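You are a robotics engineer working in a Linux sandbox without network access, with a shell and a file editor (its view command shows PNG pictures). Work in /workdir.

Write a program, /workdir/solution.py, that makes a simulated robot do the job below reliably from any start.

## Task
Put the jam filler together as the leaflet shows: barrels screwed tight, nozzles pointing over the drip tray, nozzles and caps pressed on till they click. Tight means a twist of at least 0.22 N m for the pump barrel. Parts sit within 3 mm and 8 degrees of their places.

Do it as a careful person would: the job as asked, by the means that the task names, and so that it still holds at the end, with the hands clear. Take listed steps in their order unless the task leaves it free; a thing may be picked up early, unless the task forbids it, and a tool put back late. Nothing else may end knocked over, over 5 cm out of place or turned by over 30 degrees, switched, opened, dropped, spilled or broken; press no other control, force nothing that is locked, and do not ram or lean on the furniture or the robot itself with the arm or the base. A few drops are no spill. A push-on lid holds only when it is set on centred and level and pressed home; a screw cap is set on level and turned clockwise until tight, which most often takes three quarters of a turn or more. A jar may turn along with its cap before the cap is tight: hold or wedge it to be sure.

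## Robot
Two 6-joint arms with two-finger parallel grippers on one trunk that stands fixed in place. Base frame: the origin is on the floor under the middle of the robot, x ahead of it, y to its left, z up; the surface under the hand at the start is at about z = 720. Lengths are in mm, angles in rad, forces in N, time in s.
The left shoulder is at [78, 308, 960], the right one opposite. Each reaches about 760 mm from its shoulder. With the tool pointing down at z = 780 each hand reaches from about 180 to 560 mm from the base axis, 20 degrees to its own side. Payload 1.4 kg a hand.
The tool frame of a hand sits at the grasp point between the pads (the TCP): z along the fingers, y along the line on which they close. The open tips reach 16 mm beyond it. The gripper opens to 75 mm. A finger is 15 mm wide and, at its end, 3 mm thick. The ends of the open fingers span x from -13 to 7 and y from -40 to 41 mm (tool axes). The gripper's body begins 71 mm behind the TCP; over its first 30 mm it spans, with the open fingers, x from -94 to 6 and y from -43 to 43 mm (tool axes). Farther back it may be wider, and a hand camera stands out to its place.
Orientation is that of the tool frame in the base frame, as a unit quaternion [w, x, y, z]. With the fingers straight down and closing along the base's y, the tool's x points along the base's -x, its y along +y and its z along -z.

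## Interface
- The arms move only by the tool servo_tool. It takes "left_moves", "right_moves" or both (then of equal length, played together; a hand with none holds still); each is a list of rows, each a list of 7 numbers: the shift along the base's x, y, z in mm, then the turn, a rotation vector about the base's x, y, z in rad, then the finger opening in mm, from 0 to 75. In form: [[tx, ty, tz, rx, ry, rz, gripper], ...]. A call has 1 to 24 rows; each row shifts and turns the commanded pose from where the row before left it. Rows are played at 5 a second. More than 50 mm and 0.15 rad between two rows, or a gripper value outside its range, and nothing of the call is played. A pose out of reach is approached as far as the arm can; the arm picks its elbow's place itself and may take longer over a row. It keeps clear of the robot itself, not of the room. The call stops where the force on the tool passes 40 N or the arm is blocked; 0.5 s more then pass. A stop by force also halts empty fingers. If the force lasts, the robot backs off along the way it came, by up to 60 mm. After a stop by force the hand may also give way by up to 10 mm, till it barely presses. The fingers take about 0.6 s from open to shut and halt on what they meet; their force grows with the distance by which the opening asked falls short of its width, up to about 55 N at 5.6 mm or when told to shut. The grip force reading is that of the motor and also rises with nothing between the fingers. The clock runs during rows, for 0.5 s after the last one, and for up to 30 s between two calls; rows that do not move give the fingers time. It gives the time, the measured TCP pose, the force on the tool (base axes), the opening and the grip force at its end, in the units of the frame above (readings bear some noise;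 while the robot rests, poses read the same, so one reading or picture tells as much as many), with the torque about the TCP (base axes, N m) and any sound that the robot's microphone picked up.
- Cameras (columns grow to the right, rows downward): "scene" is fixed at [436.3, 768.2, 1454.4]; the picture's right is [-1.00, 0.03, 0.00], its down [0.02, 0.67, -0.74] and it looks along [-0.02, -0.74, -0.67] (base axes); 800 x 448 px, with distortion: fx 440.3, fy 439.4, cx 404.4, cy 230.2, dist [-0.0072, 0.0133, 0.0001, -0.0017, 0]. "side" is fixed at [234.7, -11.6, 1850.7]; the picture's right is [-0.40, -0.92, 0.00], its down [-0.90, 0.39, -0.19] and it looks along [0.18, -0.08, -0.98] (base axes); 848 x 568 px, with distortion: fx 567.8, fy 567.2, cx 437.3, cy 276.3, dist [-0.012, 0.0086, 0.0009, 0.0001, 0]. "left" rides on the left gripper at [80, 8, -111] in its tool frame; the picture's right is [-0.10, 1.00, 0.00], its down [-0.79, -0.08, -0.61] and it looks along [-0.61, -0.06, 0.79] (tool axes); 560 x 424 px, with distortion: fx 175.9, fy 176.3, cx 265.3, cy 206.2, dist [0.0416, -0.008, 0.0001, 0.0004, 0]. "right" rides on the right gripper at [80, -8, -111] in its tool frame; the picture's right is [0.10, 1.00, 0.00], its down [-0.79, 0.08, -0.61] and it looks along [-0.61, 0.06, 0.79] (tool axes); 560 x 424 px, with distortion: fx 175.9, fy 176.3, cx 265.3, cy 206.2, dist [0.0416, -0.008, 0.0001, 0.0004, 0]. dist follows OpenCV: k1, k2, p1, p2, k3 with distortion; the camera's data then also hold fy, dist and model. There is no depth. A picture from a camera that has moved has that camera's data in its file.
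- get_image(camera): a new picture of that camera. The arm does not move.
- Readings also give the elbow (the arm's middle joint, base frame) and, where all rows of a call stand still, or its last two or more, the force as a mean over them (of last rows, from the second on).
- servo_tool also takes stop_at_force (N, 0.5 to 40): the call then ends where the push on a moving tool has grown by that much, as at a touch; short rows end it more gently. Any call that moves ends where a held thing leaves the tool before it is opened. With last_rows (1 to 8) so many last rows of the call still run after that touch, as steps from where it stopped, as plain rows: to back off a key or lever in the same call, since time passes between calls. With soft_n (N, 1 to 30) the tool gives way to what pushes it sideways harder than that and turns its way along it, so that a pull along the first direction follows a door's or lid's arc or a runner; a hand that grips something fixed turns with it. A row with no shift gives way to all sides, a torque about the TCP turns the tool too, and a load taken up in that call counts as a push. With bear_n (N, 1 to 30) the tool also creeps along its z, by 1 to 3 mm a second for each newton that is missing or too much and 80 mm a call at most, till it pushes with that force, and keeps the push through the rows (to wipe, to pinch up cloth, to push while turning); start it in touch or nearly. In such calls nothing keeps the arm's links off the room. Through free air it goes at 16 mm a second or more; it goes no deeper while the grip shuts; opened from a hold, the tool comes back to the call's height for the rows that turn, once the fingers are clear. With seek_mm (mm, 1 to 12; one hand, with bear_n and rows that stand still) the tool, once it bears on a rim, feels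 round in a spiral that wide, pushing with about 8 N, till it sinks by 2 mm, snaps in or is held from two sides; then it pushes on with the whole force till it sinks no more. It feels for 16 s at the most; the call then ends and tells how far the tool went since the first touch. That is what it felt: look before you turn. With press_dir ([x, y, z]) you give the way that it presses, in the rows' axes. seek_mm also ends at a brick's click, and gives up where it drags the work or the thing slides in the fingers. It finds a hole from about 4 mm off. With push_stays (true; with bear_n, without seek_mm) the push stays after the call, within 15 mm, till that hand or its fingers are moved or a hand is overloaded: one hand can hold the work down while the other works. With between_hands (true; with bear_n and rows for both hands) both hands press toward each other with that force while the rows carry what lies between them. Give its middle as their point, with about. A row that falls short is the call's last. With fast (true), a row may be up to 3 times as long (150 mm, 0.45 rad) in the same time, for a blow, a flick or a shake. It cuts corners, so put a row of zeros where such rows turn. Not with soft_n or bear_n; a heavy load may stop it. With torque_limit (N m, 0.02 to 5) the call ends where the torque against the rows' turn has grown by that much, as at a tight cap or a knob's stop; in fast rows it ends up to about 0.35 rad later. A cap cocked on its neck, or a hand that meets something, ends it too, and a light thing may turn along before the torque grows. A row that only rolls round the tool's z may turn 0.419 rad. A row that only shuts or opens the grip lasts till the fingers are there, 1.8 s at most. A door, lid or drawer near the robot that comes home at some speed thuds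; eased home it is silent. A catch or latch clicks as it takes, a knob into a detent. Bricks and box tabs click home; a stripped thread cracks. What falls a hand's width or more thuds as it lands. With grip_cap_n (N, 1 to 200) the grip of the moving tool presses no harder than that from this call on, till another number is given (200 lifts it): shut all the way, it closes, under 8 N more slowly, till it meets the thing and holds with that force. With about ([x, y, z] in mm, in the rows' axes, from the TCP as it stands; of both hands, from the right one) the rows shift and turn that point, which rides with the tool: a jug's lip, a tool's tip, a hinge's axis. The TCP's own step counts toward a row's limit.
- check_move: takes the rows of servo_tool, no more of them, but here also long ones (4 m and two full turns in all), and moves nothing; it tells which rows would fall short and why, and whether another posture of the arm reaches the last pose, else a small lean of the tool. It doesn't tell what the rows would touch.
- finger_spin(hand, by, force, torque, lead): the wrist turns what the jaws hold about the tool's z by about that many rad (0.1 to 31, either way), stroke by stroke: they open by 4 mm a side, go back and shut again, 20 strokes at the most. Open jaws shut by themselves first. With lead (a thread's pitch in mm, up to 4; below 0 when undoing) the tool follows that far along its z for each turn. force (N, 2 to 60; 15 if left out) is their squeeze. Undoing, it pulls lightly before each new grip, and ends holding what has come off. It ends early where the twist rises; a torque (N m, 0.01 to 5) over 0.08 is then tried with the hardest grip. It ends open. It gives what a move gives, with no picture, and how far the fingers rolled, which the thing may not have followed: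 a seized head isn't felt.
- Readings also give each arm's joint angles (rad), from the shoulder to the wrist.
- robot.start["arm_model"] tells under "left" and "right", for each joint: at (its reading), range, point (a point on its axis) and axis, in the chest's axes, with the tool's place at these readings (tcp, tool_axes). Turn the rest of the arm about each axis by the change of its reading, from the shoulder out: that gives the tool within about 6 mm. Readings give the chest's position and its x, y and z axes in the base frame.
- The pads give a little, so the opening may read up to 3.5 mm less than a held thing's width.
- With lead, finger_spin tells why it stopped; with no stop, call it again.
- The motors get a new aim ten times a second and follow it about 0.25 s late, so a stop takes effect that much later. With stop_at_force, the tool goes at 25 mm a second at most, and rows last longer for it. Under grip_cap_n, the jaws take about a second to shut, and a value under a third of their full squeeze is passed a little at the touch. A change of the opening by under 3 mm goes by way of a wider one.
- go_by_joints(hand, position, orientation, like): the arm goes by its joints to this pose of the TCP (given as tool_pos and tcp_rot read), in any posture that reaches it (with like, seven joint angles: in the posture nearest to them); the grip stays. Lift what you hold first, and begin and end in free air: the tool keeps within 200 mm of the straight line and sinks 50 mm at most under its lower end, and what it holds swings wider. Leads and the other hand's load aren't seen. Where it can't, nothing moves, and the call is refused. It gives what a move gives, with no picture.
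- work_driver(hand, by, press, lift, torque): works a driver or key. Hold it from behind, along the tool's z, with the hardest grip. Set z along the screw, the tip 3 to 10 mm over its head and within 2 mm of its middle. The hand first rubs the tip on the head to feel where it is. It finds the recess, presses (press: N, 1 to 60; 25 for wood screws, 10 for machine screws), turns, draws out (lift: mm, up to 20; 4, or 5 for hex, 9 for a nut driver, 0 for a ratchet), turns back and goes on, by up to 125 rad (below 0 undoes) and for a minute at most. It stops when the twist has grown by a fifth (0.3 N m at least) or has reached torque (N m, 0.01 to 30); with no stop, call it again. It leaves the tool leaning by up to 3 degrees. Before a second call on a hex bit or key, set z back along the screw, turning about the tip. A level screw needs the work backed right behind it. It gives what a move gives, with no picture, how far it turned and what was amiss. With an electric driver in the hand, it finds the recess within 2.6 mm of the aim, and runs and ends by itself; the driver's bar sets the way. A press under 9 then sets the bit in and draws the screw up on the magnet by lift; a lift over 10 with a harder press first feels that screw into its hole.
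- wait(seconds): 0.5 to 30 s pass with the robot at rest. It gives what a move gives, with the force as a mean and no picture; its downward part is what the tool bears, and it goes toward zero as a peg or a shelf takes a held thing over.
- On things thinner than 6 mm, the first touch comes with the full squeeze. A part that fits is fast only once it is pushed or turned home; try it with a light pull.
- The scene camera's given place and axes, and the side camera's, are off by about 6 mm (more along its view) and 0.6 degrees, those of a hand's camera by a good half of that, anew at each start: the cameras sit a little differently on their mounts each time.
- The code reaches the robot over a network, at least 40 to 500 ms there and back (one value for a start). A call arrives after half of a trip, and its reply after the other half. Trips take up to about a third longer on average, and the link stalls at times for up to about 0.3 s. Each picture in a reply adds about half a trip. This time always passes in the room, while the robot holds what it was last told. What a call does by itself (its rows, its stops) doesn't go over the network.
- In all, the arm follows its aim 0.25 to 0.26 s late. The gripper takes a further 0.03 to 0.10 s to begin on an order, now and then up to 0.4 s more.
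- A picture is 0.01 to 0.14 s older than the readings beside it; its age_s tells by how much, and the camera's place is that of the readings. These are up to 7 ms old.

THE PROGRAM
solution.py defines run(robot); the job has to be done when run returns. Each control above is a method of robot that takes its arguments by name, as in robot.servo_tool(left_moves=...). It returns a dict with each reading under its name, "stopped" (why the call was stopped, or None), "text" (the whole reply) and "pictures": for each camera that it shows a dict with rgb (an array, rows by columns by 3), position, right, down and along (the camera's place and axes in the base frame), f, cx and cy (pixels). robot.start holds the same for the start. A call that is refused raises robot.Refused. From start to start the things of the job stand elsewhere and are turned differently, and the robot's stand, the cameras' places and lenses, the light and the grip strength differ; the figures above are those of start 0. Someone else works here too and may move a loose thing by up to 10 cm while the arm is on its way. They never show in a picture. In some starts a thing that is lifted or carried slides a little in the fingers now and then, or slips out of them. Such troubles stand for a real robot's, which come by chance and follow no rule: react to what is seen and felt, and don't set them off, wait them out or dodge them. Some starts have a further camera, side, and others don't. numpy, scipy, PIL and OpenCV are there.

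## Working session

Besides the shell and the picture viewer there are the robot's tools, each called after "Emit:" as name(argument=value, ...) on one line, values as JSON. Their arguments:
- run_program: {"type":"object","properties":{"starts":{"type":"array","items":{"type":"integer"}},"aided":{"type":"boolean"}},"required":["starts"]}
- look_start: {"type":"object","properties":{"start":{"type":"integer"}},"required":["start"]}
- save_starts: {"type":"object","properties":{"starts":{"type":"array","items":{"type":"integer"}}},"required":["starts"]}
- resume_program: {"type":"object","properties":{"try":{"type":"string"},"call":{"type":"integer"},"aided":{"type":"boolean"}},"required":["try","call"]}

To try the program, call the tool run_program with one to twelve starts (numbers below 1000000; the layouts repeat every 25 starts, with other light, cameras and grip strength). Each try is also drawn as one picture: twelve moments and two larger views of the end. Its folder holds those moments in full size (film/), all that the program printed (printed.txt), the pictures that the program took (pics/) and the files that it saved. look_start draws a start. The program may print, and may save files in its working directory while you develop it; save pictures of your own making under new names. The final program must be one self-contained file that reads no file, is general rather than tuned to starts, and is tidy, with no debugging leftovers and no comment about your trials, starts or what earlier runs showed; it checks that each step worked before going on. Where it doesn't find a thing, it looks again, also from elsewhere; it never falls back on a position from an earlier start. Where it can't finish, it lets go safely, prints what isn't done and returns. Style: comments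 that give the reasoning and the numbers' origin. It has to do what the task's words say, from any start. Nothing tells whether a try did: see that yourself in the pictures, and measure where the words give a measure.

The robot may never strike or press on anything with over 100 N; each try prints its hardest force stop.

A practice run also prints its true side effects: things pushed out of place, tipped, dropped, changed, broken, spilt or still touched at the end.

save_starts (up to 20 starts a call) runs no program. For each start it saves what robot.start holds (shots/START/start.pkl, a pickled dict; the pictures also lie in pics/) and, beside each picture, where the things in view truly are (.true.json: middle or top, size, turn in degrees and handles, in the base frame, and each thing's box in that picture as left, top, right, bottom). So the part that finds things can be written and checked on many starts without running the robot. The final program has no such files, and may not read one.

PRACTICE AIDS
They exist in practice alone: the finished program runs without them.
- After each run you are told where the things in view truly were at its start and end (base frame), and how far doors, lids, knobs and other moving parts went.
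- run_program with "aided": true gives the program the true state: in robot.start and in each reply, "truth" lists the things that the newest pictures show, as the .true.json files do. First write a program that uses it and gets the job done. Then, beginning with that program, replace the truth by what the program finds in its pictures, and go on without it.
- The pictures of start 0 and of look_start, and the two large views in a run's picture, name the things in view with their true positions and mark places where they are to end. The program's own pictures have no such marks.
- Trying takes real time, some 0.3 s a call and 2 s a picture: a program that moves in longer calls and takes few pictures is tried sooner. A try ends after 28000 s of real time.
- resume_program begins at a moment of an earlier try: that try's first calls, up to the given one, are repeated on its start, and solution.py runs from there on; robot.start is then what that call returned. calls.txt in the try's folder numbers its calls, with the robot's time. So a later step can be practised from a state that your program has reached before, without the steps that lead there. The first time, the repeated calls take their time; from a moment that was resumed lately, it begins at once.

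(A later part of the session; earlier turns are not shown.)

```bash
cd /workdir; cat src/m6_arms.py src/m7_sight.py
```

```text
from m5_plan import *  #DEV
from contextlib import suppress


# --------------------------------------------------------------------------
# Driving the robot
# --------------------------------------------------------------------------

class Trouble(Exception):
    """A step didn't work out."""


TRIM = np.array([7.0] * 3 + [0.05] * 3)       # twice the most that friction keeps the tool from its command
TOUCH = 16.0                                  # N; twice the most that friction shows as a force in free air
BORNE = 6.5                                   # N; more than it shows upward
VERBOSE = True  #DEV


class Arms:
    """Moves the hands to true poses, and keeps the world model up with what the robot reads and sees."""

    def __init__(self, robot):
        self.robot, self.world = robot, World()
        self.reading, self.clicks = {}, 0
        self.note(robot.start)
        self.command = dict(self.reading)       # rows count from the commanded pose, so it is kept track of
        self.drift = dict.fromkeys(HANDS, 0.0)  # mm by which that may have come to differ from the robot's own sum
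        self.opening = dict.fromkeys(HANDS, 75.0)
        pictures = robot.start["pictures"]
        for hand in HANDS:
            self.world.mount[hand] = inv(self.reading[hand]) @ camera_pose(pictures[hand])
            self.world.parking[hand] = parking(self.world, hand, camera_pose(pictures["scene"])[:3, 3])

    def note(self, reply):
        self.reply = reply
        self.clicks += "snap" in (reply.get("heard") or "")
        for hand in HANDS:
            self.reading[hand] = pose = shift(reply[hand + "_tool_pos"])
            pose[:3, :3] = Rotation.from_quat(np.roll(reply[hand + "_tcp_rot"], -1)).as_matrix()
            self.world.read(hand, pose)
            self.world.width[hand] = reply[hand + "_width"]

    def force(self, hand):
        return np.array(self.reply[hand + "_ft_force"], float)

    def load(self, hand):
        return next((t for t in self.world.things if t.holder == hand), None)

    def play(self, hand, poses, opening=None, **options):
        """Play commanded poses, one a row. Returns why that was stopped, or None."""
        self.opening[hand] = self.opening[hand] if opening is None else float(opening)
        fine = [self.command[hand]]
        for pose in poses:
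            start, step = fine[-1], between(fine[-1], pose)
            count = int(max(norm(step[:3]) / 49, norm(step[3:]) / 0.149)) + 1       # the longest row allowed
            fine += [stepped(start, step * (i + 1) / count) for i in range(count)]
        for i in range(1, len(fine), 24):
            way = np.array([self.command[hand], *fine[i:i + 24]])
            width = self.world.width[hand]
            before = self.reading[hand], self.reply["time_s"], self.drift[hand] > 4.9  #DEV
            rows = [[*step, self.opening[hand]] for step in between(way[:-1], way[1:]).round(5).tolist()]
            try:
                self.note(self.robot.servo_tool(**{hand + "_moves": rows}, **options))
            except self.robot.Refused as refusal:
                raise Trouble(f"a move of the {hand} hand was refused: {refusal}") from None
            self.command[hand] = way[-1]
            self.drift[hand] += 0.05 * len(rows)
            self.robot.moved(hand, way, before, self.reading[hand], self.reply, options)  #DEV
            short = "out of reach" in self.reply["text"]
            if short: self.robot.log("   short", [l for l in self.reply["text"].split("\n") if "out of reach" in l][0][-110:])  #DEV
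            if self.reply["stopped"] or short or "bear_n" in options:
                self.command[hand] = self.reading[hand]
                self.drift[hand] += 5
            load = self.load(hand)
            if load and not self.opening[hand] and (
                    self.world.width[hand] < width / 2 or "left the tool" in (self.reply["stopped"] or "")):
                self.world.forget(load)
                raise Trouble(f"the {load.kind} slipped out of the fingers")
            if self.reply["stopped"]:
                return self.reply["stopped"]
            if short:
                return "out of reach" if norm((fine[-1] - self.reading[hand])[:3, 3]) > 10 else None

    def follow(self, hand, corners, pace=35.0, **options):
        """Go through joint angles by rows of pace mm at most, easing into each corner since the arm lags."""
        poses, q = [], inverse(hand, self.command[hand])[0]
        for goal in corners:
            fine = forward(hand, np.linspace(q, goal, 21))
            steps = between(fine[:-1], fine[1:])
            size = 20 * max(norm(steps[:, :3]).max() / pace, norm(steps[:, 3:]).max() / 0.13)
            if size > 0.01 or goal is corners[-1]:
                count = int(size) + 1
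                shares = np.r_[np.arange(1, count), count - 0.3, count] / count
                poses += list(forward(hand, q + shares[:, None] * (goal - q)))
            q = goal
        return self.play(hand, poses, **options)

    def aim_for(self, hand, pose):
        """The command that brings the tool to a true pose."""
        q, room = self.world.joints_for(hand, pose)
        if room < -0.12:
            raise Trouble(f"the {hand} hand can't reach there")
        return forward(hand, q)

    def line(self, hand, pose, pace=20.0, **options):
        """Go straight to a true pose. Returns why that was stopped, or None."""
        start = self.command[hand]
        step = between(start, self.aim_for(hand, pose))
        count = int(max(norm(step[:3]) / pace, norm(step[3:]) / 0.1)) + 1
        return self.play(hand, [stepped(start, step * (i + 1) / count) for i in range(count)], **options)

    def home_in(self, hand, pose, points, tolerance, trim=np.zeros(6)):
        """Bring these points of the tool to where the pose has them. Friction leaves the joints 2 to 4 mm
        short, and they jump as far when reversed, so small corrections only hunt. But the same way down
        ends within 0.5 mm of the same spot: the hand comes down anew each time, its command trimmed
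        by most of the last miss. Returns the trim, which also holds for the way further down."""
        for i in range(6):
            way = [self.aim_for(hand, shift(0, 0, height) @ stepped(pose, trim)) for height in (12, 8, 4, 0)]
            if self.play(hand, way) or norm(self.force(hand)) > TOUCH:
                raise Trouble(f"the {hand} hand met something")
            now = self.world.tool(hand)
            miss = apply(pose, points) - apply(now, points)
            borne = self.force(hand)[2] > BORNE
            if borne:
                miss[:, 2] = 3
            spin = 0.6 * between(now, pose)[3:]
            lever = pose[:3, :3] @ np.mean(points, 0)
            gain = (0.8, 0.8, 0.4 if i and not borne else 0.8)      # the height scatters by 2 mm from round to round
            trim = np.clip(trim + np.r_[gain * miss.mean(0) - np.cross(spin, lever), spin], -TRIM, TRIM)
            self.robot.log("     .", miss.round(1).tolist(), "borne" if borne else "") if VERBOSE else 0  #DEV
            if norm(miss[:, :2]).max() < tolerance and np.abs(miss[:, 2]).max() < 2:
                break
        self.robot.log("    home", i + 1, miss.round(1).tolist(), trim[:3], f"q3 {self.world.joints[hand][2]:.2f}")  #DEV
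        return trim

    def go(self, hand, pose, **options):
        """Go straight to a true pose, where nothing should stop the hand."""
        stopped = self.line(hand, pose, **options)
        if stopped or norm(self.force(hand)) > TOUCH:
            raise Trouble(f"the {hand} hand met something")

    def rise(self, hand, height, **options):
        """Go straight up, and back toward the shoulder where the arm is too short for that."""
        pose = shift(0, 0, height) @ self.world.tool(hand)
        self.go(hand, self.world.pose_at(hand, within_reach(self.world, hand, pose, 0.02)), **options)
        self.anchor(hand)

    def lower(self, hand, pose, trim=np.zeros(6)):
        """Go down to a true pose, or till something bears the hand. Friction can leave it 8 mm above its command.
        The arm gives 1 mm for 1.5 N, so short ways need no guard against force."""
        for extra in (0, 3, 6, 9):
            height = self.world.tool(hand)[2, 3] - pose[2, 3]
            if height < 1.5 or extra and self.force(hand)[2] > BORNE:
                break
            guard = {"stop_at_force": 9} if height > 14 else {}
            self.line(hand, shift(0, 0, -extra) @ stepped(pose, trim), pace=5 if guard else 3, **guard)

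    def rest(self, hand):
        """Stop pushing: aim at where the hand is."""
        self.play(hand, [self.reading[hand]])

    def stay(self, hand, rows=1, **options):
        return self.play(hand, [self.command[hand]] * rows, **options)

    def anchor(self, hand):
        """Make the commanded pose known again; go_by_joints alone takes an absolute one. Free air only."""
        if self.drift[hand] > 2:
            pose = self.command[hand]
            with suppress(self.robot.Refused):      # at the very end of its reach; the guess has to do then
                self.note(self.robot.go_by_joints(
                    hand=hand, position=pose[:3, 3].tolist(),
                    orientation=np.roll(Rotation.from_matrix(pose[:3, :3]).as_quat(), 1).tolist(),
                    like=np.insert(inverse(hand, pose)[0], 2, 0).tolist()))
                self.drift[hand] = 0.0

    def travel(self, hand, pose, opening=None):
        """Go to a true pose over everything that stands about, with the other arm out of the way."""
        self.park(other_hand(hand))
        self.cross(hand, pose, opening)

    def cross(self, hand, pose, opening=None):
        load = self.load(hand)
        wide = self.world.width[hand] if load else max(self.opening[hand], opening or 0)
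        corners = route(self.world, hand, pose, wide, load)
        if self.follow(hand, list(corners[1:]), opening=opening):
            raise Trouble(f"the {hand} hand met something on its way")
        self.anchor(hand)

    def park(self, hand):
        pose = self.world.parking[hand].pose
        if norm((self.world.tool(hand) - pose)[:3, 3]) > 60:
            self.cross(hand, pose)

    def picture(self, camera):
        return self.world.new_view(camera, self.robot.get_image(camera=camera)["pictures"][camera])
from m6_arms import *  #DEV


# --------------------------------------------------------------------------
# Keeping track of things
# --------------------------------------------------------------------------

# What the leaflet lists, with base and rack; the most telling first, since known things hide and rule out others.
COUNT = {"base": 1, "lid": 1, "follower": 1, "rack": 1, "ring": 2, "piston": 2, "valve": 2,
         "bar": 1, "tray": 1, "cap": 2, "barrel": 2, "hopper": 1, "nozzle": 2}
LANDMARKS = list(COUNT)[:7]                     # these show well enough in the scene camera alone
WORKPLACE = (380.0, 680.0, -250.0, 300.0)       # where both arms could work on the base

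# Tool poses (x, y, z, heading, tilt) from which a hand's camera overlooks the near and the far part of the table.
VANTAGES = {"left": ((340, 330, 960, 0, -0.1), (440, 400, 925, 0.35, 0.15), (610, 340, 920, 0, 0.5),
                     (590, 110, 920, -0.35, 0.55), (430, 110, 925, -0.3, 0.15)),
            "right": ((340, -280, 960, 0, -0.1), (430, -110, 935, 0.35, 0.15), (590, -120, 930, 0.3, 0.55),
                      (430, -340, 930, -0.3, 0.1))}
FAINT = {"hopper": 0.7, "barrel": 0.85}     # how their outlines score against the others': one is clear, one mirrors
STANDING = np.array([1, 1, 0.3, 0.003, 0.003, 0.02])    # how well the pose of a thing on the table is known
SEATED = np.array([1, 1, 2, 0.02, 0.02, 0.03])          # and that of a part just let go in its place


class Sight:
    def __init__(self, arms):
        self.arms, self.world = arms, arms.world
        self.base = None
        self.queried = set()        # the loose things that have once been taken for moved
        self.seen = {}  #DEV
        for hand in HANDS:
            self.find_mount(hand, arms.robot.start["pictures"][hand])

    def find_mount(self, hand, picture):
        """A hand's camera may sit too far off its nominal place for the fingers' edges to be matched at once."""
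        world = self.world
        view = world.new_view(hand, picture)
        gripper = [part for part in view.robot if part.holder == hand]
        shifts = np.stack(np.meshgrid(*[np.arange(-13, 14)] * 3), -1).reshape(-1, 3)
        score = sum(edge_scores(world, [view], part, -shifts @ world.tool(hand)[:3, :3].T) for part in gripper)
        slot = world.arm_slot[hand][MOUNT][:3]
        world.errors[hand][MOUNT][:3], world.cov[slot, slot] = shifts[score.argmax()], 1.2 ** 2
        world.correct(np.zeros(len(world.cov)), view)
        world.fit(view, gripper)
        self.arms.robot.log("   mount", hand, shifts[score.argmax()], world.errors[hand][MOUNT][:3])  #DEV

    def tell(self, part):  #DEV
        return "part %.0f/%.2f filler %.2f/%.0f L%d" % (*self.seen.get(part, (0, 0)), *agreement(self.seen, self.world.family(self.base)), self.world.level)  #DEV

    def known(self, kind):
        return [t for t in self.world.things if t.kind == kind]

    def missing(self):
        return [kind for kind in COUNT if len(self.known(kind)) < COUNT[kind]]

    def loose(self):
        return [t for t in self.world.things if t.kind in COUNT and t.kind not in FIXTURES
                and not t.fitted and t.holder not in HANDS]

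    # ---- the whole table

    def search(self, views, kinds, least, spread):
        """Look for the missing things of these kinds, and enter those that score more than least.
        Everything is matched against the base, so that has to be beyond doubt."""
        world = self.world
        for kind in kinds:
            wanted = COUNT[kind] - len(self.known(kind))
            area = WORKPLACE if kind == "base" else REACHABLE
            for score, pose in candidates(world, views, kind, area, wanted) if wanted else ():
                thing = Thing(kind, pose)
                if kind in self.missing() and not overlaps(world, thing): self.arms.robot.log(f"   find {kind} {score:.2f}", pose[:2, 3], self.arms.robot.true(kind, pose))  #DEV
                if score > (0.42 if kind == "base" else least) and kind in self.missing() and not overlaps(world, thing):
                    world.put(thing, None, pose, STANDING * (spread, spread, 1, 1, 1, 2))
                    if kind == "rack":
                        for name, at in [("hopper", (0, 0, 8))] + [("nozzle", (*at, 10)) for at in NOZZLE_HOLDERS]:
                            world.put(Thing(name, None), thing, shift(at), [0.7, 0.7, 0.5, 0.01, 0.01, 0.03])
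                    for view in views:
                        world.fit(view, world.family(thing))

    def trace(self, views, fixture):
        """Base and rack stand loose too. Find one anew, with all that it carries, if it isn't where it was."""
        world, family = self.world, self.world.family(fixture)
        here = edge_scores(world, views, fixture)[0]
        self.arms.robot.log(f"   trace {fixture.kind} {here:.2f}")  #DEV
        if here < 0.45:
            world.things = [t for t in world.things if t not in family]
            rough = by_edges(world, views, fixture.kind, around(fixture.pose, 120), 4,
                             yaw_of(fixture.pose) + np.radians(range(-15, 16, 3)))
            world.things += family
            old, best = fixture.pose, (here + 0.05, fixture.pose)
            for pose, _ in rough:
                fixture.pose = pose
                best = max(best, refine(world, views, fixture, 9), key=lambda b: b[0])
            fixture.pose = best[1]
            self.arms.robot.log(f"   traced {fixture.kind} {best[0]:.2f}", between(old, best[1]))  #DEV
            if fixture.pose is not old:
                world.put(fixture, None, fixture.pose, STANDING * (3, 3, 1, 1, 1, 1))
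                for view in views:
                    world.fit(view, family)

    def evidence(self, views, thing):
        """How much of a thing the views should show (in 4 px of edge), and how well they do, from 0 to 1."""
        world = self.world
        due = sum(world.edges(view, [thing]).weight.sum() for view in views)
        if thing.kind == "valve" and thing.holder is not None:
            # Down in its neck a valve shows only the top of its knob; higher up it would cover the rim.
            knob, rim = (colour_votes(world, views, GREEN, apply(world.pose(thing), circle(r, z, 12)))
                         for r, z in ((3.5, 20), (14.5, 21.5)))
            self.arms.robot.log("   valve", knob.mean().round(2), np.sort(rim)[-3:].mean().round(2))  #DEV
            return due, knob.mean() - np.sort(rim)[-3:].mean()
        return due, edge_scores(world, views, thing)[0] * (due + 6) / (due + 1e-6) / FAINT.get(thing.kind, 1)

    def revise(self, views, sockets):
        """Forget what the views don't show where it was, and look for what is missing: first in the sockets
        (kind, and pose on the base) that it may have dropped into."""
        world = self.world
        for fixture in self.known("base") + self.known("rack"):
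            self.trace(views, fixture)
        for thing in self.loose():
            due, score = self.evidence(views, thing)
            if score < 0.42: self.arms.robot.log(f"   weak {thing.kind} {due:.0f}/{score:.2f}", self.arms.robot.true(thing.kind, self.world.pose(thing)))  #DEV
            if due > 8 and score < 0.33:
                world.forget(thing)
        for kind, pose in sockets:
            if kind in self.missing():
                thing = world.put(Thing(kind, None), self.base, pose, SEATED)
                for view in views:
                    world.fit(view, [thing])
                due, score = self.evidence(views, thing)
                self.arms.robot.log(f"   socket {kind} {due:.0f}/{score:.2f}", self.arms.robot.true(thing.kind, self.world.pose(thing)))  #DEV
                if due < 8 or score < 0.42:
                    world.forget(thing)
        self.search(views, COUNT, 0.4, 5)

    def vantages(self, near):
        poses = [(hand, shift(v[:3]) @ tool(*v[3:])) for hand in HANDS for v in VANTAGES[hand]]
        if near is not None:
            poses.sort(key=lambda p: norm(p[1][:2, 3] + (20, 0) - near[:2]))
            poses = sorted(poses[:3], key=lambda p: p[0]) + sorted(poses[3:], key=lambda p: p[0])
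        return poses

    def survey(self, near=None, sockets=()):
        """Look the table over, with the scene camera and then from each vantage. If the trouble was near some
        point, the three nearest come first and may do."""
        arms, world = self.arms, self.world
        for hand in HANDS:
            arms.park(hand)
        views = [arms.picture("scene")]
        try:
            if self.base:
                world.take_in(views[0])
            else:
                self.search(views, LANDMARKS, 0.3, 25)
            for i, (hand, pose) in enumerate(self.vantages(near)):
                arms.travel(hand, overhead(world, hand, pose, arms.load(hand)))
                view = arms.picture(hand)
                if world.take_in(view, anew=True) or self.base:
                    world.keep_view(view)
                    views.append(view)
                self.arms.robot.log("   vantage", hand, pose[:3, 3], world.level, views[-1] is view)  #DEV
                if near is not None and i == 2:
                    self.revise(views, sockets)
                    if not self.missing():
                        return
            self.revise(views, sockets)
        finally:
            for view in views:
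                world.drop_slot(view)
        if not self.base and self.known("base"):
            self.base = self.known("base")[0]
            world.things.append(Thing("room", self.base.pose))

    # ---- close by

    def look(self, camera):
        """Take a picture in. Returns it, and for each thing how much outline is due and the share found."""
        world, view = self.world, self.arms.picture(camera)
        held = view.hand and self.arms.load(camera)
        seen = world.take_in(view)
        if seen is None: self.arms.robot.log("   no match", camera)  #DEV
        if seen is None:
            seen = world.fit(view, [held]) if held else {}
        if held and seen[held][1] < 0.7:
            self.reseat(view, seen, held)
        if view.slot is not None:
            world.drop_slot(view)
        self.seen = seen  #DEV
        return view, seen

    def try_pose(self, view, seen, thing, pose, spread, pivot=None):
        """Try another pose in its holder for a thing, and keep it if it fits the picture clearly better."""
        world, (was_due, was_found) = self.world, seen.get(thing, (0, 0))
        before = world.snapshot()
        old = thing.pose  #DEV
        thing.pose = pose
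        world.doubt(thing, spread, pivot)
        due, found = world.fit(view, [thing])[thing]
        if found > max(0.5, was_found + 0.1) and due > 0.7 * was_due:
            self.arms.robot.log(f"   {'SLID' if pivot is not None else 'SHIFTED'} {thing.kind} {was_due:.0f}/{was_found:.2f}>{due:.0f}/{found:.2f}", between(old, thing.pose) * (1, 1, 1, 57, 57, 57), self.arms.robot.true(thing.kind, world.pose(thing)))  #DEV
            seen[thing] = due, found
        else:
            world.restore(before, view)

    def reseat(self, view, seen, part):
        """Find a held part anew if it has slid in the fingers: along the pads, or about the line they close on."""
        world, old = self.world, part.pose
        steps = np.arange(-8, 9) * 1.5
        slides = grid(steps, steps).reshape(-1, 3)[:, (0, 2, 1)]
        offsets = slides @ world.tool(part.holder)[:3, :3].T
        best = edge_scores(world, [view], part)[0] + 0.04, old
        for pitch in np.radians(range(-24, 25, 6)):
            part.pose = shift(FINGERTIPS) @ turn(1, pitch) @ shift(-FINGERTIPS) @ old
            score = edge_scores(world, [view], part, offsets) - 0.003 * norm(slides) - 0.1 * abs(pitch)
            best = max(best, (score.max(), shift(slides[score.argmax()]) @ part.pose), key=lambda b: b[0])
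        part.pose = old
        if best[1] is not old:
            self.try_pose(view, seen, part, best[1], [2, 0.4, 2, 0.01, 0.06, 0.01], FINGERTIPS)

    def touched(self, held=None):
        """After a touch the base, which stands loose, may have slid, and so may a part in the fingers."""
        self.world.doubt(self.base, [0.7, 0.7, 0, 0, 0, 0.005])
        if held:
            self.world.doubt(held, [0.7, 0.2, 0.7, 0.01, 0.03, 0.01], FINGERTIPS)

    def confirm(self, hand, part):
        """Make sure, as far as it shows, that a loose part is where the hand is about to take it."""
        world = self.world
        world.doubt(part, STANDING * (1, 1, 0, 0, 0, 0.5))
        view, seen = self.look(hand)
        score, pose = refine(world, [view], part, 24)
        if score > edge_scores(world, [view], part)[0] + 0.08 or doubtful(seen, [part], 0.6, 8):
            self.try_pose(view, seen, part, inv(world.pose(part.holder)) @ pose, STANDING * (3, 3, 1, 1, 1, 2))
        if agreement(seen, [part])[0] < 0.5: self.arms.robot.log("  LOW", part.kind, self.tell(part), f"refined {score:.2f}", between(world.pose(part), pose)[:2], self.arms.robot.true(part.kind, pose))  #DEV
        if not seen or doubtful(seen, [part], 0.42, 8):
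            if part.holder is None:
                world.forget(part)
            raise Trouble(f"the {part.kind} isn't where it was")
        return view, seen

    def check_table(self, view, seen):
        """Make sure that nothing loose in the picture has been moved, since it might now be in the way."""
        for thing in self.loose():
            if thing not in self.queried and doubtful(seen, [thing], 0.25, 10):
                score = refine(self.world, [view], thing, 9)[0]
                self.arms.robot.log("   gone?", view.hand, thing.kind, "%.0f/%.2f" % seen[thing], f"{score:.2f}", self.arms.robot.true(thing.kind, self.world.pose(thing)))  #DEV
                if score < 0.28:
                    self.queried.add(thing)
                    raise Trouble(f"the {thing.kind} isn't where it was")

    def check_hold(self, hand, part):
        """See how the part sits in the fingers. Returns what was seen."""
        self.world.doubt(part, [0.2, 0.05, 0.2, 0.002, 0.01, 0.002], FINGERTIPS)
        seen = self.look(hand)[1]
        if agreement(seen, [part])[0] < 0.5: self.arms.robot.log("  LOW held", part.kind, self.tell(part), self.arms.robot.true(part.kind, self.world.pose(part)))  #DEV
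        return seen

    def check_filler(self, seen):
        """Make sure that the filler is where it is thought to be."""
        if agreement(seen, self.world.family(self.base))[0] < 0.35:
            raise Trouble("the filler isn't where it was")
```

```bash
cd /workdir; cat src/m8_job.py
```

```text
from m7_sight import *  #DEV


# --------------------------------------------------------------------------
# The job
# --------------------------------------------------------------------------

# A step of the leaflet: the part, its place on the base, and the heights of its foot over the table
# when it sits, when it first meets what it goes into, and when it is let go.
Step = namedtuple("Step", "kind at seat entry free")
STEPS = ([Step("tray", (-89.0, 0.0), 11, 17, 12)]
         + [Step("nozzle", at, 46, 59, 46) for at in NOZZLE_SOCKETS]
         + [Step("valve", at, 44.5, 66, 57) for at in NECKS]     # lower down the fingers would wedge in the neck
         + [Step("ring", at, 44.5, 66, 46.5) for at in NECKS]
         + [Step("barrel", at, 61.5, 66, 61.5) for at in NECKS]  # so far on top of the thread
         + [Step("piston", at, 66.5, 122.5, 69) for at in NECKS]
         + [Step("bar", (0.0, 0.0), 141.3, 164.5, 142)]
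         + [Step("cap", at, 149.5, 164.5, 149.5) for at in NECKS]
         + [Step("hopper", HOPPER_SOCKET, 44.5, 64, 46), Step("follower", HOPPER_SOCKET, 90.5, 162.5, 98),
            Step("lid", HOPPER_SOCKET, 155.5, 162.5, 155.5)])
CLICKS = ("nozzle", "cap")
SCREWED_HOME, PITCH = 52.5, 3.0     # the height of a tight barrel's foot, and how far it sinks in a turn
ROD_TIP = (0.0, 0.0, 98.0)
DOWNWARD = [0, 0, -1]
FULL_GRIP = 200
ATTEMPTS = 8


class BadHold(Trouble):
    """The part should be put down and taken anew."""


class Job:
    def __init__(self, robot):
        self.arms = Arms(robot)
        self.world, self.sight = self.arms.world, Sight(self.arms)
        self.fitted = {}                # step: the part that sits there
        self.tried = {step: [] for step in STEPS}       # step: the plans made for it so far
        self.hand = self.grip = None    # the hand at work, and how it holds its part

    # ---- where things belong

    def seated(self, kind, at=None):
        return [part for step, part in self.fitted.items() if step.kind == kind and at in (None, step.at)]

    def place(self, step, height):
        """The part's pose in the base's frame with its foot at this height. Pistons and hopper have play,
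        so what goes onto them is aimed at them as they stand."""
        if step.kind in ("bar", "cap"):
            tips = [apply(p.pose, ROD_TIP) for p in self.seated("piston", step.at if step.kind == "cap" else None)]
            along = tips[0] - tips[-1]
            return shift(*np.mean(tips, 0)[:2], height) @ turn(2, np.arctan2(along[1], along[0]))
        if step.kind in ("follower", "lid"):
            hopper = self.seated("hopper")[0].pose
            return shift(*apply(hopper, (0, 0, height - hopper[2, 3]))[:2], height)
        return shift(*step.at, height) @ turn(2, np.pi / 2 if step.kind == "tray" else 0)

    def goal(self, step, height):
        return self.world.pose(self.sight.base) @ self.place(step, height)

    def on_base(self, part):
        return inv(self.world.pose(self.sight.base)) @ self.world.pose(part)

    def sits(self, step, part):
        """Whether the part is in its place: by the task's 3 mm and 8 degrees, and 1 mm for what the cameras miss."""
        pose, place = self.on_base(part), self.place(step, step.seat)
        skew = 0 if part.kind in ROUND else np.abs(wrap(yaw_of(place @ twins(part.kind)) - yaw_of(pose))).min()
        return norm((pose - place)[:3, 3]) < 4 and max(lean_of(pose), skew) < np.radians(8)

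    def report(self, tag, step, part):  #DEV
        T = self.on_base(part); d = between(self.place(step, T[2, 3]), T); r = self.arms.reply; h = part.holder  #DEV
        self.arms.robot.log(f"  {tag} t{r['time_s']:.0f} off{d[:2]} z{T[2, 3]:.1f} lean{np.degrees(T[:2, 2])}" + ("" if part.kind in ROUND else f" yaw{np.degrees(wrap(2 * d[5]) / 2):.1f}"), self.sight.tell(part), f"F{r[h + '_ft_force']} w{r[h + '_width']}" if h in HANDS else "", r.get("heard", ""), "|", self.arms.robot.true(part.kind, self.world.pose(part)))  #DEV

    # ---- taking up and putting down

    def take(self, part, plan):
        arms, world, hand, grip = self.arms, self.world, plan.hand, plan.grip

        def above(height):
            return shift(0, 0, height) @ world.pose(part) @ plan.take @ grip.pose

        self.hand, self.grip = hand, grip
        arms.travel(hand, above(50), grip.opening)
        self.sight.check_table(*self.sight.confirm(hand, part))
        self.sight.check_table(*self.sight.look("scene"))
        arms.go(hand, above(30))
        trim = arms.home_in(hand, above(16), [FINGERTIPS], 3)
        self.sight.confirm(hand, part)
        arms.home_in(hand, above(0), [FINGERTIPS], 1.6, trim)
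        arms.stay(hand, opening=0, grip_cap_n=FULL_GRIP)
        # The pads give, so the opening reads up to 3.5 mm less than the part's width.
        if not max(grip.width - 4, 0.8) < world.width[hand] < grip.width + 3:
            arms.stay(hand, opening=grip.opening)
            raise Trouble(f"the {part.kind} wasn't gripped as meant")
        # The pads have centred the part and turned it parallel to themselves; the rest of its pose is as it was.
        meant, found = inv(grip.pose), inv(world.tool(hand)) @ world.pose(part) @ plan.take
        held, stand, gripped = apply(grip.pose, FINGERTIPS), (part.holder, part.pose), world.tool(hand)
        pivot = apply(found, held) * (1, 0, 1)
        pose = turn(1, between(meant, found)[4]) @ meant
        world.put(part, hand, shift(pivot - apply(pose, held)) @ pose, np.zeros(6))
        world.doubt(part, [1, 0.4, 1, 0.02, 0.03, 0.02], pivot)
        arms.rise(hand, 45)
        seen = self.sight.check_hold(hand, part)
        rack = stand[0]
        if rack: arms.robot.log("   out of rack", arms.force(hand), "%.2f/%.0f" % agreement(seen, world.family(rack)), between(meant, part.pose) * (1, 1, 1, 57, 57, 57))  #DEV
        # The rack stands loose. If it comes along, the hand bears some 5 N more and the picture doesn't match.
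        if rack and (arms.force(hand)[2] < -4.5 and agreement(seen, world.family(rack))[0] < 0.5
                     or doubtful(seen, world.family(rack), 0.3, 30)):
            arms.lower(hand, gripped)
            if world.tool(hand)[2, 3] < gripped[2, 3] + 5:      # else the part stands on the rim, so it was out
                arms.rest(hand)
                arms.stay(hand, opening=grip.opening)
                world.put(part, *stand, SEATED)
                world.doubt(rack, STANDING * (4, 4, 0, 0, 0, 2))
                raise Trouble(f"the {part.kind} doesn't come out of the rack")
            arms.rise(hand, 45)

    def way_to_hold(self, part, pose, rise):
        """Which twin of the part in hand is best set down at this pose, as it is held; None if none can be."""
        held = Grip(inv(part.pose), *self.grip[1:])
        cost, twin = Site(self.world, self.hand, part, pose, rise, [held], slack=4).best(0, held.release)
        return twin if np.isfinite(cost) else None

    def spot_for(self, part):
        """A free spot of the table for the part in hand. If it has slid so that none will do, the plan is
        made as if it hadn't; the hand goes down only till it is borne."""
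        world = self.world
        for part.pose in part.pose, inv(self.grip.pose):
            for spot in free_places(world, self.hand, part, world.tool(self.hand)[:3, 3]):
                pose = on_table(*spot[:2], 0 if part.kind in ROUND else yaw_of(world.pose(part)))
                twin = self.way_to_hold(part, shift(0, 0, 3) @ pose, 35)
                if twin is not None:
                    return pose @ twin
        raise Trouble(f"there is no room to put the {part.kind} down")

    def put_down(self, part):
        """Stand the part in hand on the table."""
        arms, world, hand, spot = self.arms, self.world, self.hand, self.spot_for(part)

        def above(height):
            return shift(0, 0, height) @ spot @ inv(part.pose)

        arms.travel(hand, above(40))
        self.sight.check_hold(hand, part)
        arms.go(hand, above(10), pace=8)
        arms.lower(hand, above(-3))
        arms.rest(hand)
        arms.stay(hand, opening=self.grip.release)
        world.put(part, None, on_table(*world.pose(part)[:2, 3], yaw_of(world.pose(part))), STANDING * (2, 2, 1, 1, 1, 2))
        arms.rise(hand, 45)
        self.sight.confirm(hand, part)

    # ---- setting in

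    @staticmethod
    def passage(step):
        """The lowest height at which the arm has to be free with the part, and how far up from there."""
        return step.free + 2, max(step.entry + 20 - step.free, 35)

    def bring(self, step, part):
        """Carry the part over its place. Returns which of its twins is to be set in."""
        lowest, rise = self.passage(step)
        twin = self.way_to_hold(part, self.goal(step, lowest), rise)
        if twin is None:
            raise BadHold(f"the {part.kind} can't be set in as it is held")
        self.arms.travel(self.hand, self.goal(step, step.entry + 22) @ twin @ inv(part.pose))
        self.sight.check_filler(self.sight.check_hold(self.hand, part))
        self.report("brought", step, part)  #DEV
        return twin

    def line_up(self, step, part, aim):
        """Bring the part just over the rim. All fits have about a millimetre of play, so the aim has to be
        better than that. Returns the command's trim."""
        arms, hand = self.arms, self.hand
        ends = [(-60.0, 0, 0), (60.0, 0, 0)] if step.kind == "bar" else [(0.0, 0, 0)]
        arms.line(hand, aim(step.entry + 16), pace=8)
        arms.anchor(hand)
        trim = arms.home_in(hand, aim(step.entry + 8), apply(part.pose, ends), 4)
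        self.sight.check_filler(self.sight.check_hold(hand, part))
        trim = arms.home_in(hand, aim(step.entry + 4), apply(part.pose, ends), 1.5, trim)
        self.sight.check_hold(hand, part)
        self.report("by hand", step, part)  #DEV
        return arms.home_in(hand, aim(step.entry + 4), apply(part.pose, ends), 0.7, trim)

    def insert(self, step, part, twin):
        """Get the part past the rim and down. If it catches, feel round for the hole; failing that,
        back off and aim anew."""
        arms, world, hand, clicks = self.arms, self.world, self.hand, self.arms.clicks

        def aim(height):
            return self.goal(step, height) @ twin @ inv(part.pose)

        def foot():
            return self.on_base(part)[2, 3]

        def caught():
            # A rim that holds the part up bends the arm, which reads as 2 mm of way, or as 5 for the hopper.
            return foot() > step.entry - 3.5 or (step.kind not in CLICKS and foot() > step.free + 8
                                                 and arms.force(hand)[2] > BORNE)

        for attempt in range(4):
            trim = self.line_up(step, part, aim)
            self.report("aimed", step, part)  #DEV
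            arms.lower(hand, aim(max(step.entry - 7, step.free - 2)), trim)
            self.report("pushed", step, part)  #DEV
            # Feeling round ends with a push, which drives the fingers that hold a valve into the neck,
            # and tips the hopper in them.
            if caught() and step.kind not in ("valve", "hopper"):
                arms.stay(hand, 3, bear_n=4, seek_mm=4, press_dir=DOWNWARD)
                trim = np.zeros(6)
                self.report("sought", step, part)  #DEV
            if not caught() and step.kind in CLICKS:
                for force in (14, 20, 28):
                    if arms.clicks == clicks:
                        arms.stay(hand, 8, bear_n=force, press_dir=DOWNWARD)
                        self.report(f"pressed {force}", step, part)  #DEV
            elif foot() < step.free - 4:
                arms.line(hand, shift(0, 0, step.free - foot()) @ world.tool(hand))
            elif not caught():
                arms.lower(hand, aim(step.free), trim)
                self.report("lowered", step, part)  #DEV
            # The hand is to rest where it is, or it would spring aside as it opens.
            arms.rest(hand)
            self.sight.touched(part)
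            if step.kind in CLICKS and arms.clicks > clicks:
                return
            self.sight.check_hold(hand, part)
            self.report("rested", step, part)  #DEV
            # What needs no click drops the last of the way by itself, so less will do after a failure.
            allowed = min(3 * (1 if step.kind in CLICKS else attempt + 1), (step.entry - step.free) / 2)
            if foot() < step.free + allowed and norm((self.on_base(part) - self.place(step, foot()))[:2, 3]) < 4:
                return
            for piston in self.seated("piston") if step.kind in ("bar", "cap") else ():
                world.doubt(piston, [0.5, 0.5, 0, 0.01, 0.01, 0])
        raise BadHold(f"the {part.kind} doesn't go in")

    def leave(self, step, part, twin):
        """Let the part go, and see that it sits."""
        arms, world, hand = self.arms, self.world, self.hand
        arms.stay(hand, opening=self.grip.release)
        world.put(part, self.sight.base, self.place(step, step.seat) @ twin, SEATED)
        part.fitted = True
        self.sight.touched()
        try:
            for _ in range(2):
                arms.rise(hand, 40)
                due, score = self.sight.evidence([self.sight.look(hand)[0]], part)
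                self.report(f"left {due:.0f}/{score:.2f}", step, part)  #DEV
                if due > 8 and score > 0.33 and self.sits(step, part):
                    self.fitted[step] = part
                    return
            raise Trouble(f"the {part.kind} doesn't sit in its place")
        except Trouble:
            world.forget(part)
            raise

    def fit_part(self, step):
        world = self.world
        if not self.held():
            loose = [t for t in self.sight.loose() if t.kind == step.kind]
            if not loose:
                raise Trouble(f"the {step.kind} isn't to be seen")
            lowest, rise = self.passage(step)
            plans = [(best_plan(world, t, self.goal(step, lowest), rise, self.tried[step]), t) for t in loose]
            plan, part = min(plans, key=lambda p: p[0].cost)
            if not plan.hand:
                raise Trouble(f"there is no way to get the {step.kind} to its place")
            self.arms.robot.log(f"### {STEPS.index(step)} {step.kind} {plan.hand} tilt {np.degrees(plan.grip.tilt):.0f} cost {plan.cost:.1f} at", world.pose(part)[:3, 3])  #DEV
            self.tried[step].append(plan)
            self.take(part, plan)
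        part = self.held()
        twin = self.bring(step, part)
        self.insert(step, part, twin)
        self.leave(step, part, twin)

    def held(self):
        return self.hand and self.arms.load(self.hand)

    # ---- screwing

    def tighten(self, step):
        """Turn the barrel down, stroke by stroke. The arms reach it only leaning, so the whole hand swings
        round its axis. It is tight when it is down and two strokes running end early: one by the twist,
        the other by that too or by the pads slipping off."""
        arms, world, part = self.arms, self.world, self.fitted[step]
        plans = [(stroke_plan(world, hand, part, self.goal(step, SCREWED_HOME)), hand) for hand in HANDS]
        (_, grip, first, last), hand = max(plans, key=lambda p: p[0][0] + 0.3 * (p[1] == self.hand))
        if grip is None:
            raise Trouble("there is no room to turn the barrel")
        self.arms.robot.log(f"### screw {hand} tilt {np.degrees(grip.tilt):.0f} from {np.degrees(first):.0f} to {np.degrees(last):.0f}")  #DEV

        def at(heading):
            # 2 mm deeper in the pads than for carrying, lest its corners wedge it out at their edge
            return self.goal(step, part.pose[2, 3]) @ turn(2, heading) @ shift(2, 0, 0) @ grip.pose

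        def heading():
            return yaw_of(inv(self.goal(step, 0)) @ world.tool(hand) @ inv(grip.pose))

        def swing(to, sink=0.0, **options):
            angles = np.linspace(heading(), to, int(abs(to - heading()) / 0.12) + 2)[1:]
            return arms.play(hand, [arms.aim_for(hand, shift(0, 0, -sink) @ at(a)) for a in angles], **options)

        def stroke(start, end):
            arms.line(hand, at(heading()))
            if swing(start):
                raise Trouble("the hand met something beside the barrel")
            arms.anchor(hand)
            self.sight.touched()
            self.sight.check_filler(self.sight.look(hand)[1])
            arms.go(hand, at(start))
            # The pads slip at about 0.4 N m under 22 N, which spares the thread and doesn't turn the base along.
            arms.stay(hand, 3, opening=0, grip_cap_n=22)
            if world.width[hand] < grip.width / 2:
                world.forget(self.fitted.pop(step))
                raise Trouble("the barrel isn't where it was")
            if not grip.width - 4 < world.width[hand] < grip.width + 3:
                raise Trouble("the barrel wasn't gripped as meant")
            # Till the thread has taken, the hand presses down lightly; it would else drift up and lift the barrel off.
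            sink = (at(start) - world.tool(hand))[2, 3] + 4 if part.pose[2, 3] > SCREWED_HOME + 5 else 0
            stopped = swing(end, sink, torque_limit=0.26)
            self.report(f"stroke {np.degrees(start - heading()):.0f} M{arms.reply[hand + '_torque'][2]} {(stopped or '')[30:70]}", step, part)  #DEV
            sunk = min(PITCH * (start - heading()) / (2 * np.pi), max(part.pose[2, 3] - SCREWED_HOME, 0))
            part.pose = shift(0, 0, -sunk) @ part.pose
            world.doubt(part, [0, 0, 0.6, 0, 0, 0])
            arms.stay(hand, opening=grip.opening)
            return stopped

        self.hand, self.grip = hand, grip
        arms.travel(hand, shift(0, 0, 45) @ at((first + last) / 2), grip.opening)
        self.sight.check_filler(self.sight.look(hand)[1])
        arms.go(hand, at((first + last) / 2), pace=10)
        stops = []
        for _ in range(int(30 / (first - last)) + 4):       # the thread has three turns; allow for half as much again
            stopped = stroke(first, last)
            stops = stops + [stopped] if stopped else []
            if len(stops) < 2 or not any("torque" in stop for stop in stops):
                continue
            if part.pose[2, 3] < SCREWED_HOME + 4:
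                arms.rise(hand, 45)
                self.sight.look(hand)
                self.report("tight", step, part)  #DEV
                return
            stroke(last, first)     # it binds too early, so it has caught askew: turn it back
            stops = []
        raise Trouble("the barrel doesn't get tight")

    # ---- the whole

    def get_clear(self):
        """Take the hand up from whatever it was doing. A part that doesn't come along is let go."""
        arms, world, hand, part = self.arms, self.world, self.hand, self.held()
        arms.rest(hand)
        if part:
            goal = world.pose_at(hand, within_reach(world, hand, shift(0, 0, 60) @ world.tool(hand), 0.02))
            if not arms.line(hand, goal, stop_at_force=TOUCH):
                return
            world.forget(part)
        if not arms.opening[hand]:
            arms.stay(hand, opening=min(world.width[hand] + 9, 75))
        arms.rise(hand, 45)

    def recover(self, step, trouble):
        """Get the hand clear, and see how things stand now. A part that has slipped may have dropped home."""
        near = self.world.tool(self.hand)[:3, 3] if self.hand else None
        if self.hand:
            self.get_clear()
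        vacant = [s for s in STEPS if s.kind == step.kind and s not in self.fitted and self.sight.base]
        self.sight.survey(near, [(s.kind, self.place(s, s.seat)) for s in vacant])
        for other in vacant:
            for part in self.sight.loose():
                if part.kind == other.kind and self.sits(other, part):
                    self.world.hand_over(part, self.sight.base)
                    self.fitted[other], part.fitted = part, True
        if isinstance(trouble, BadHold) and self.held() and step.kind != "nozzle":      # a nozzle can't stand
            self.put_down(self.held())

    def carry_out(self, step):
        """Do a step, with a new look round after each failure. Returns whether it is done."""
        trouble = None
        for _ in range(ATTEMPTS):
            try:
                if trouble or not self.sight.base:
                    self.recover(step, trouble)
                if not self.sight.base:
                    raise Trouble("the filler's base isn't to be seen")
                if step not in self.fitted:
                    self.fit_part(step)
                if step.kind == "barrel":
                    self.tighten(step)
                return True
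            except Trouble as error:
                self.arms.robot.trouble(error, step.kind)  #DEV
                print(f"{step.kind}: {error}")
                trouble = error
        return False

    def withdraw(self):
        """Put down what is still held, and take both hands clear."""
        if self.hand:
            with suppress(Trouble):
                self.get_clear()
            with suppress(Trouble):
                if self.held():
                    self.put_down(self.held())
        for hand in HANDS:
            with suppress(Trouble):
                self.arms.park(hand)

    def run(self):
        for i, step in enumerate(STEPS):
            self.arms.robot.checkpoint(self, f"{i}")  #DEV
            if not self.carry_out(step):
                print("Not done:", ", ".join(s.kind for s in STEPS[i:]))
                break
        self.withdraw()
```

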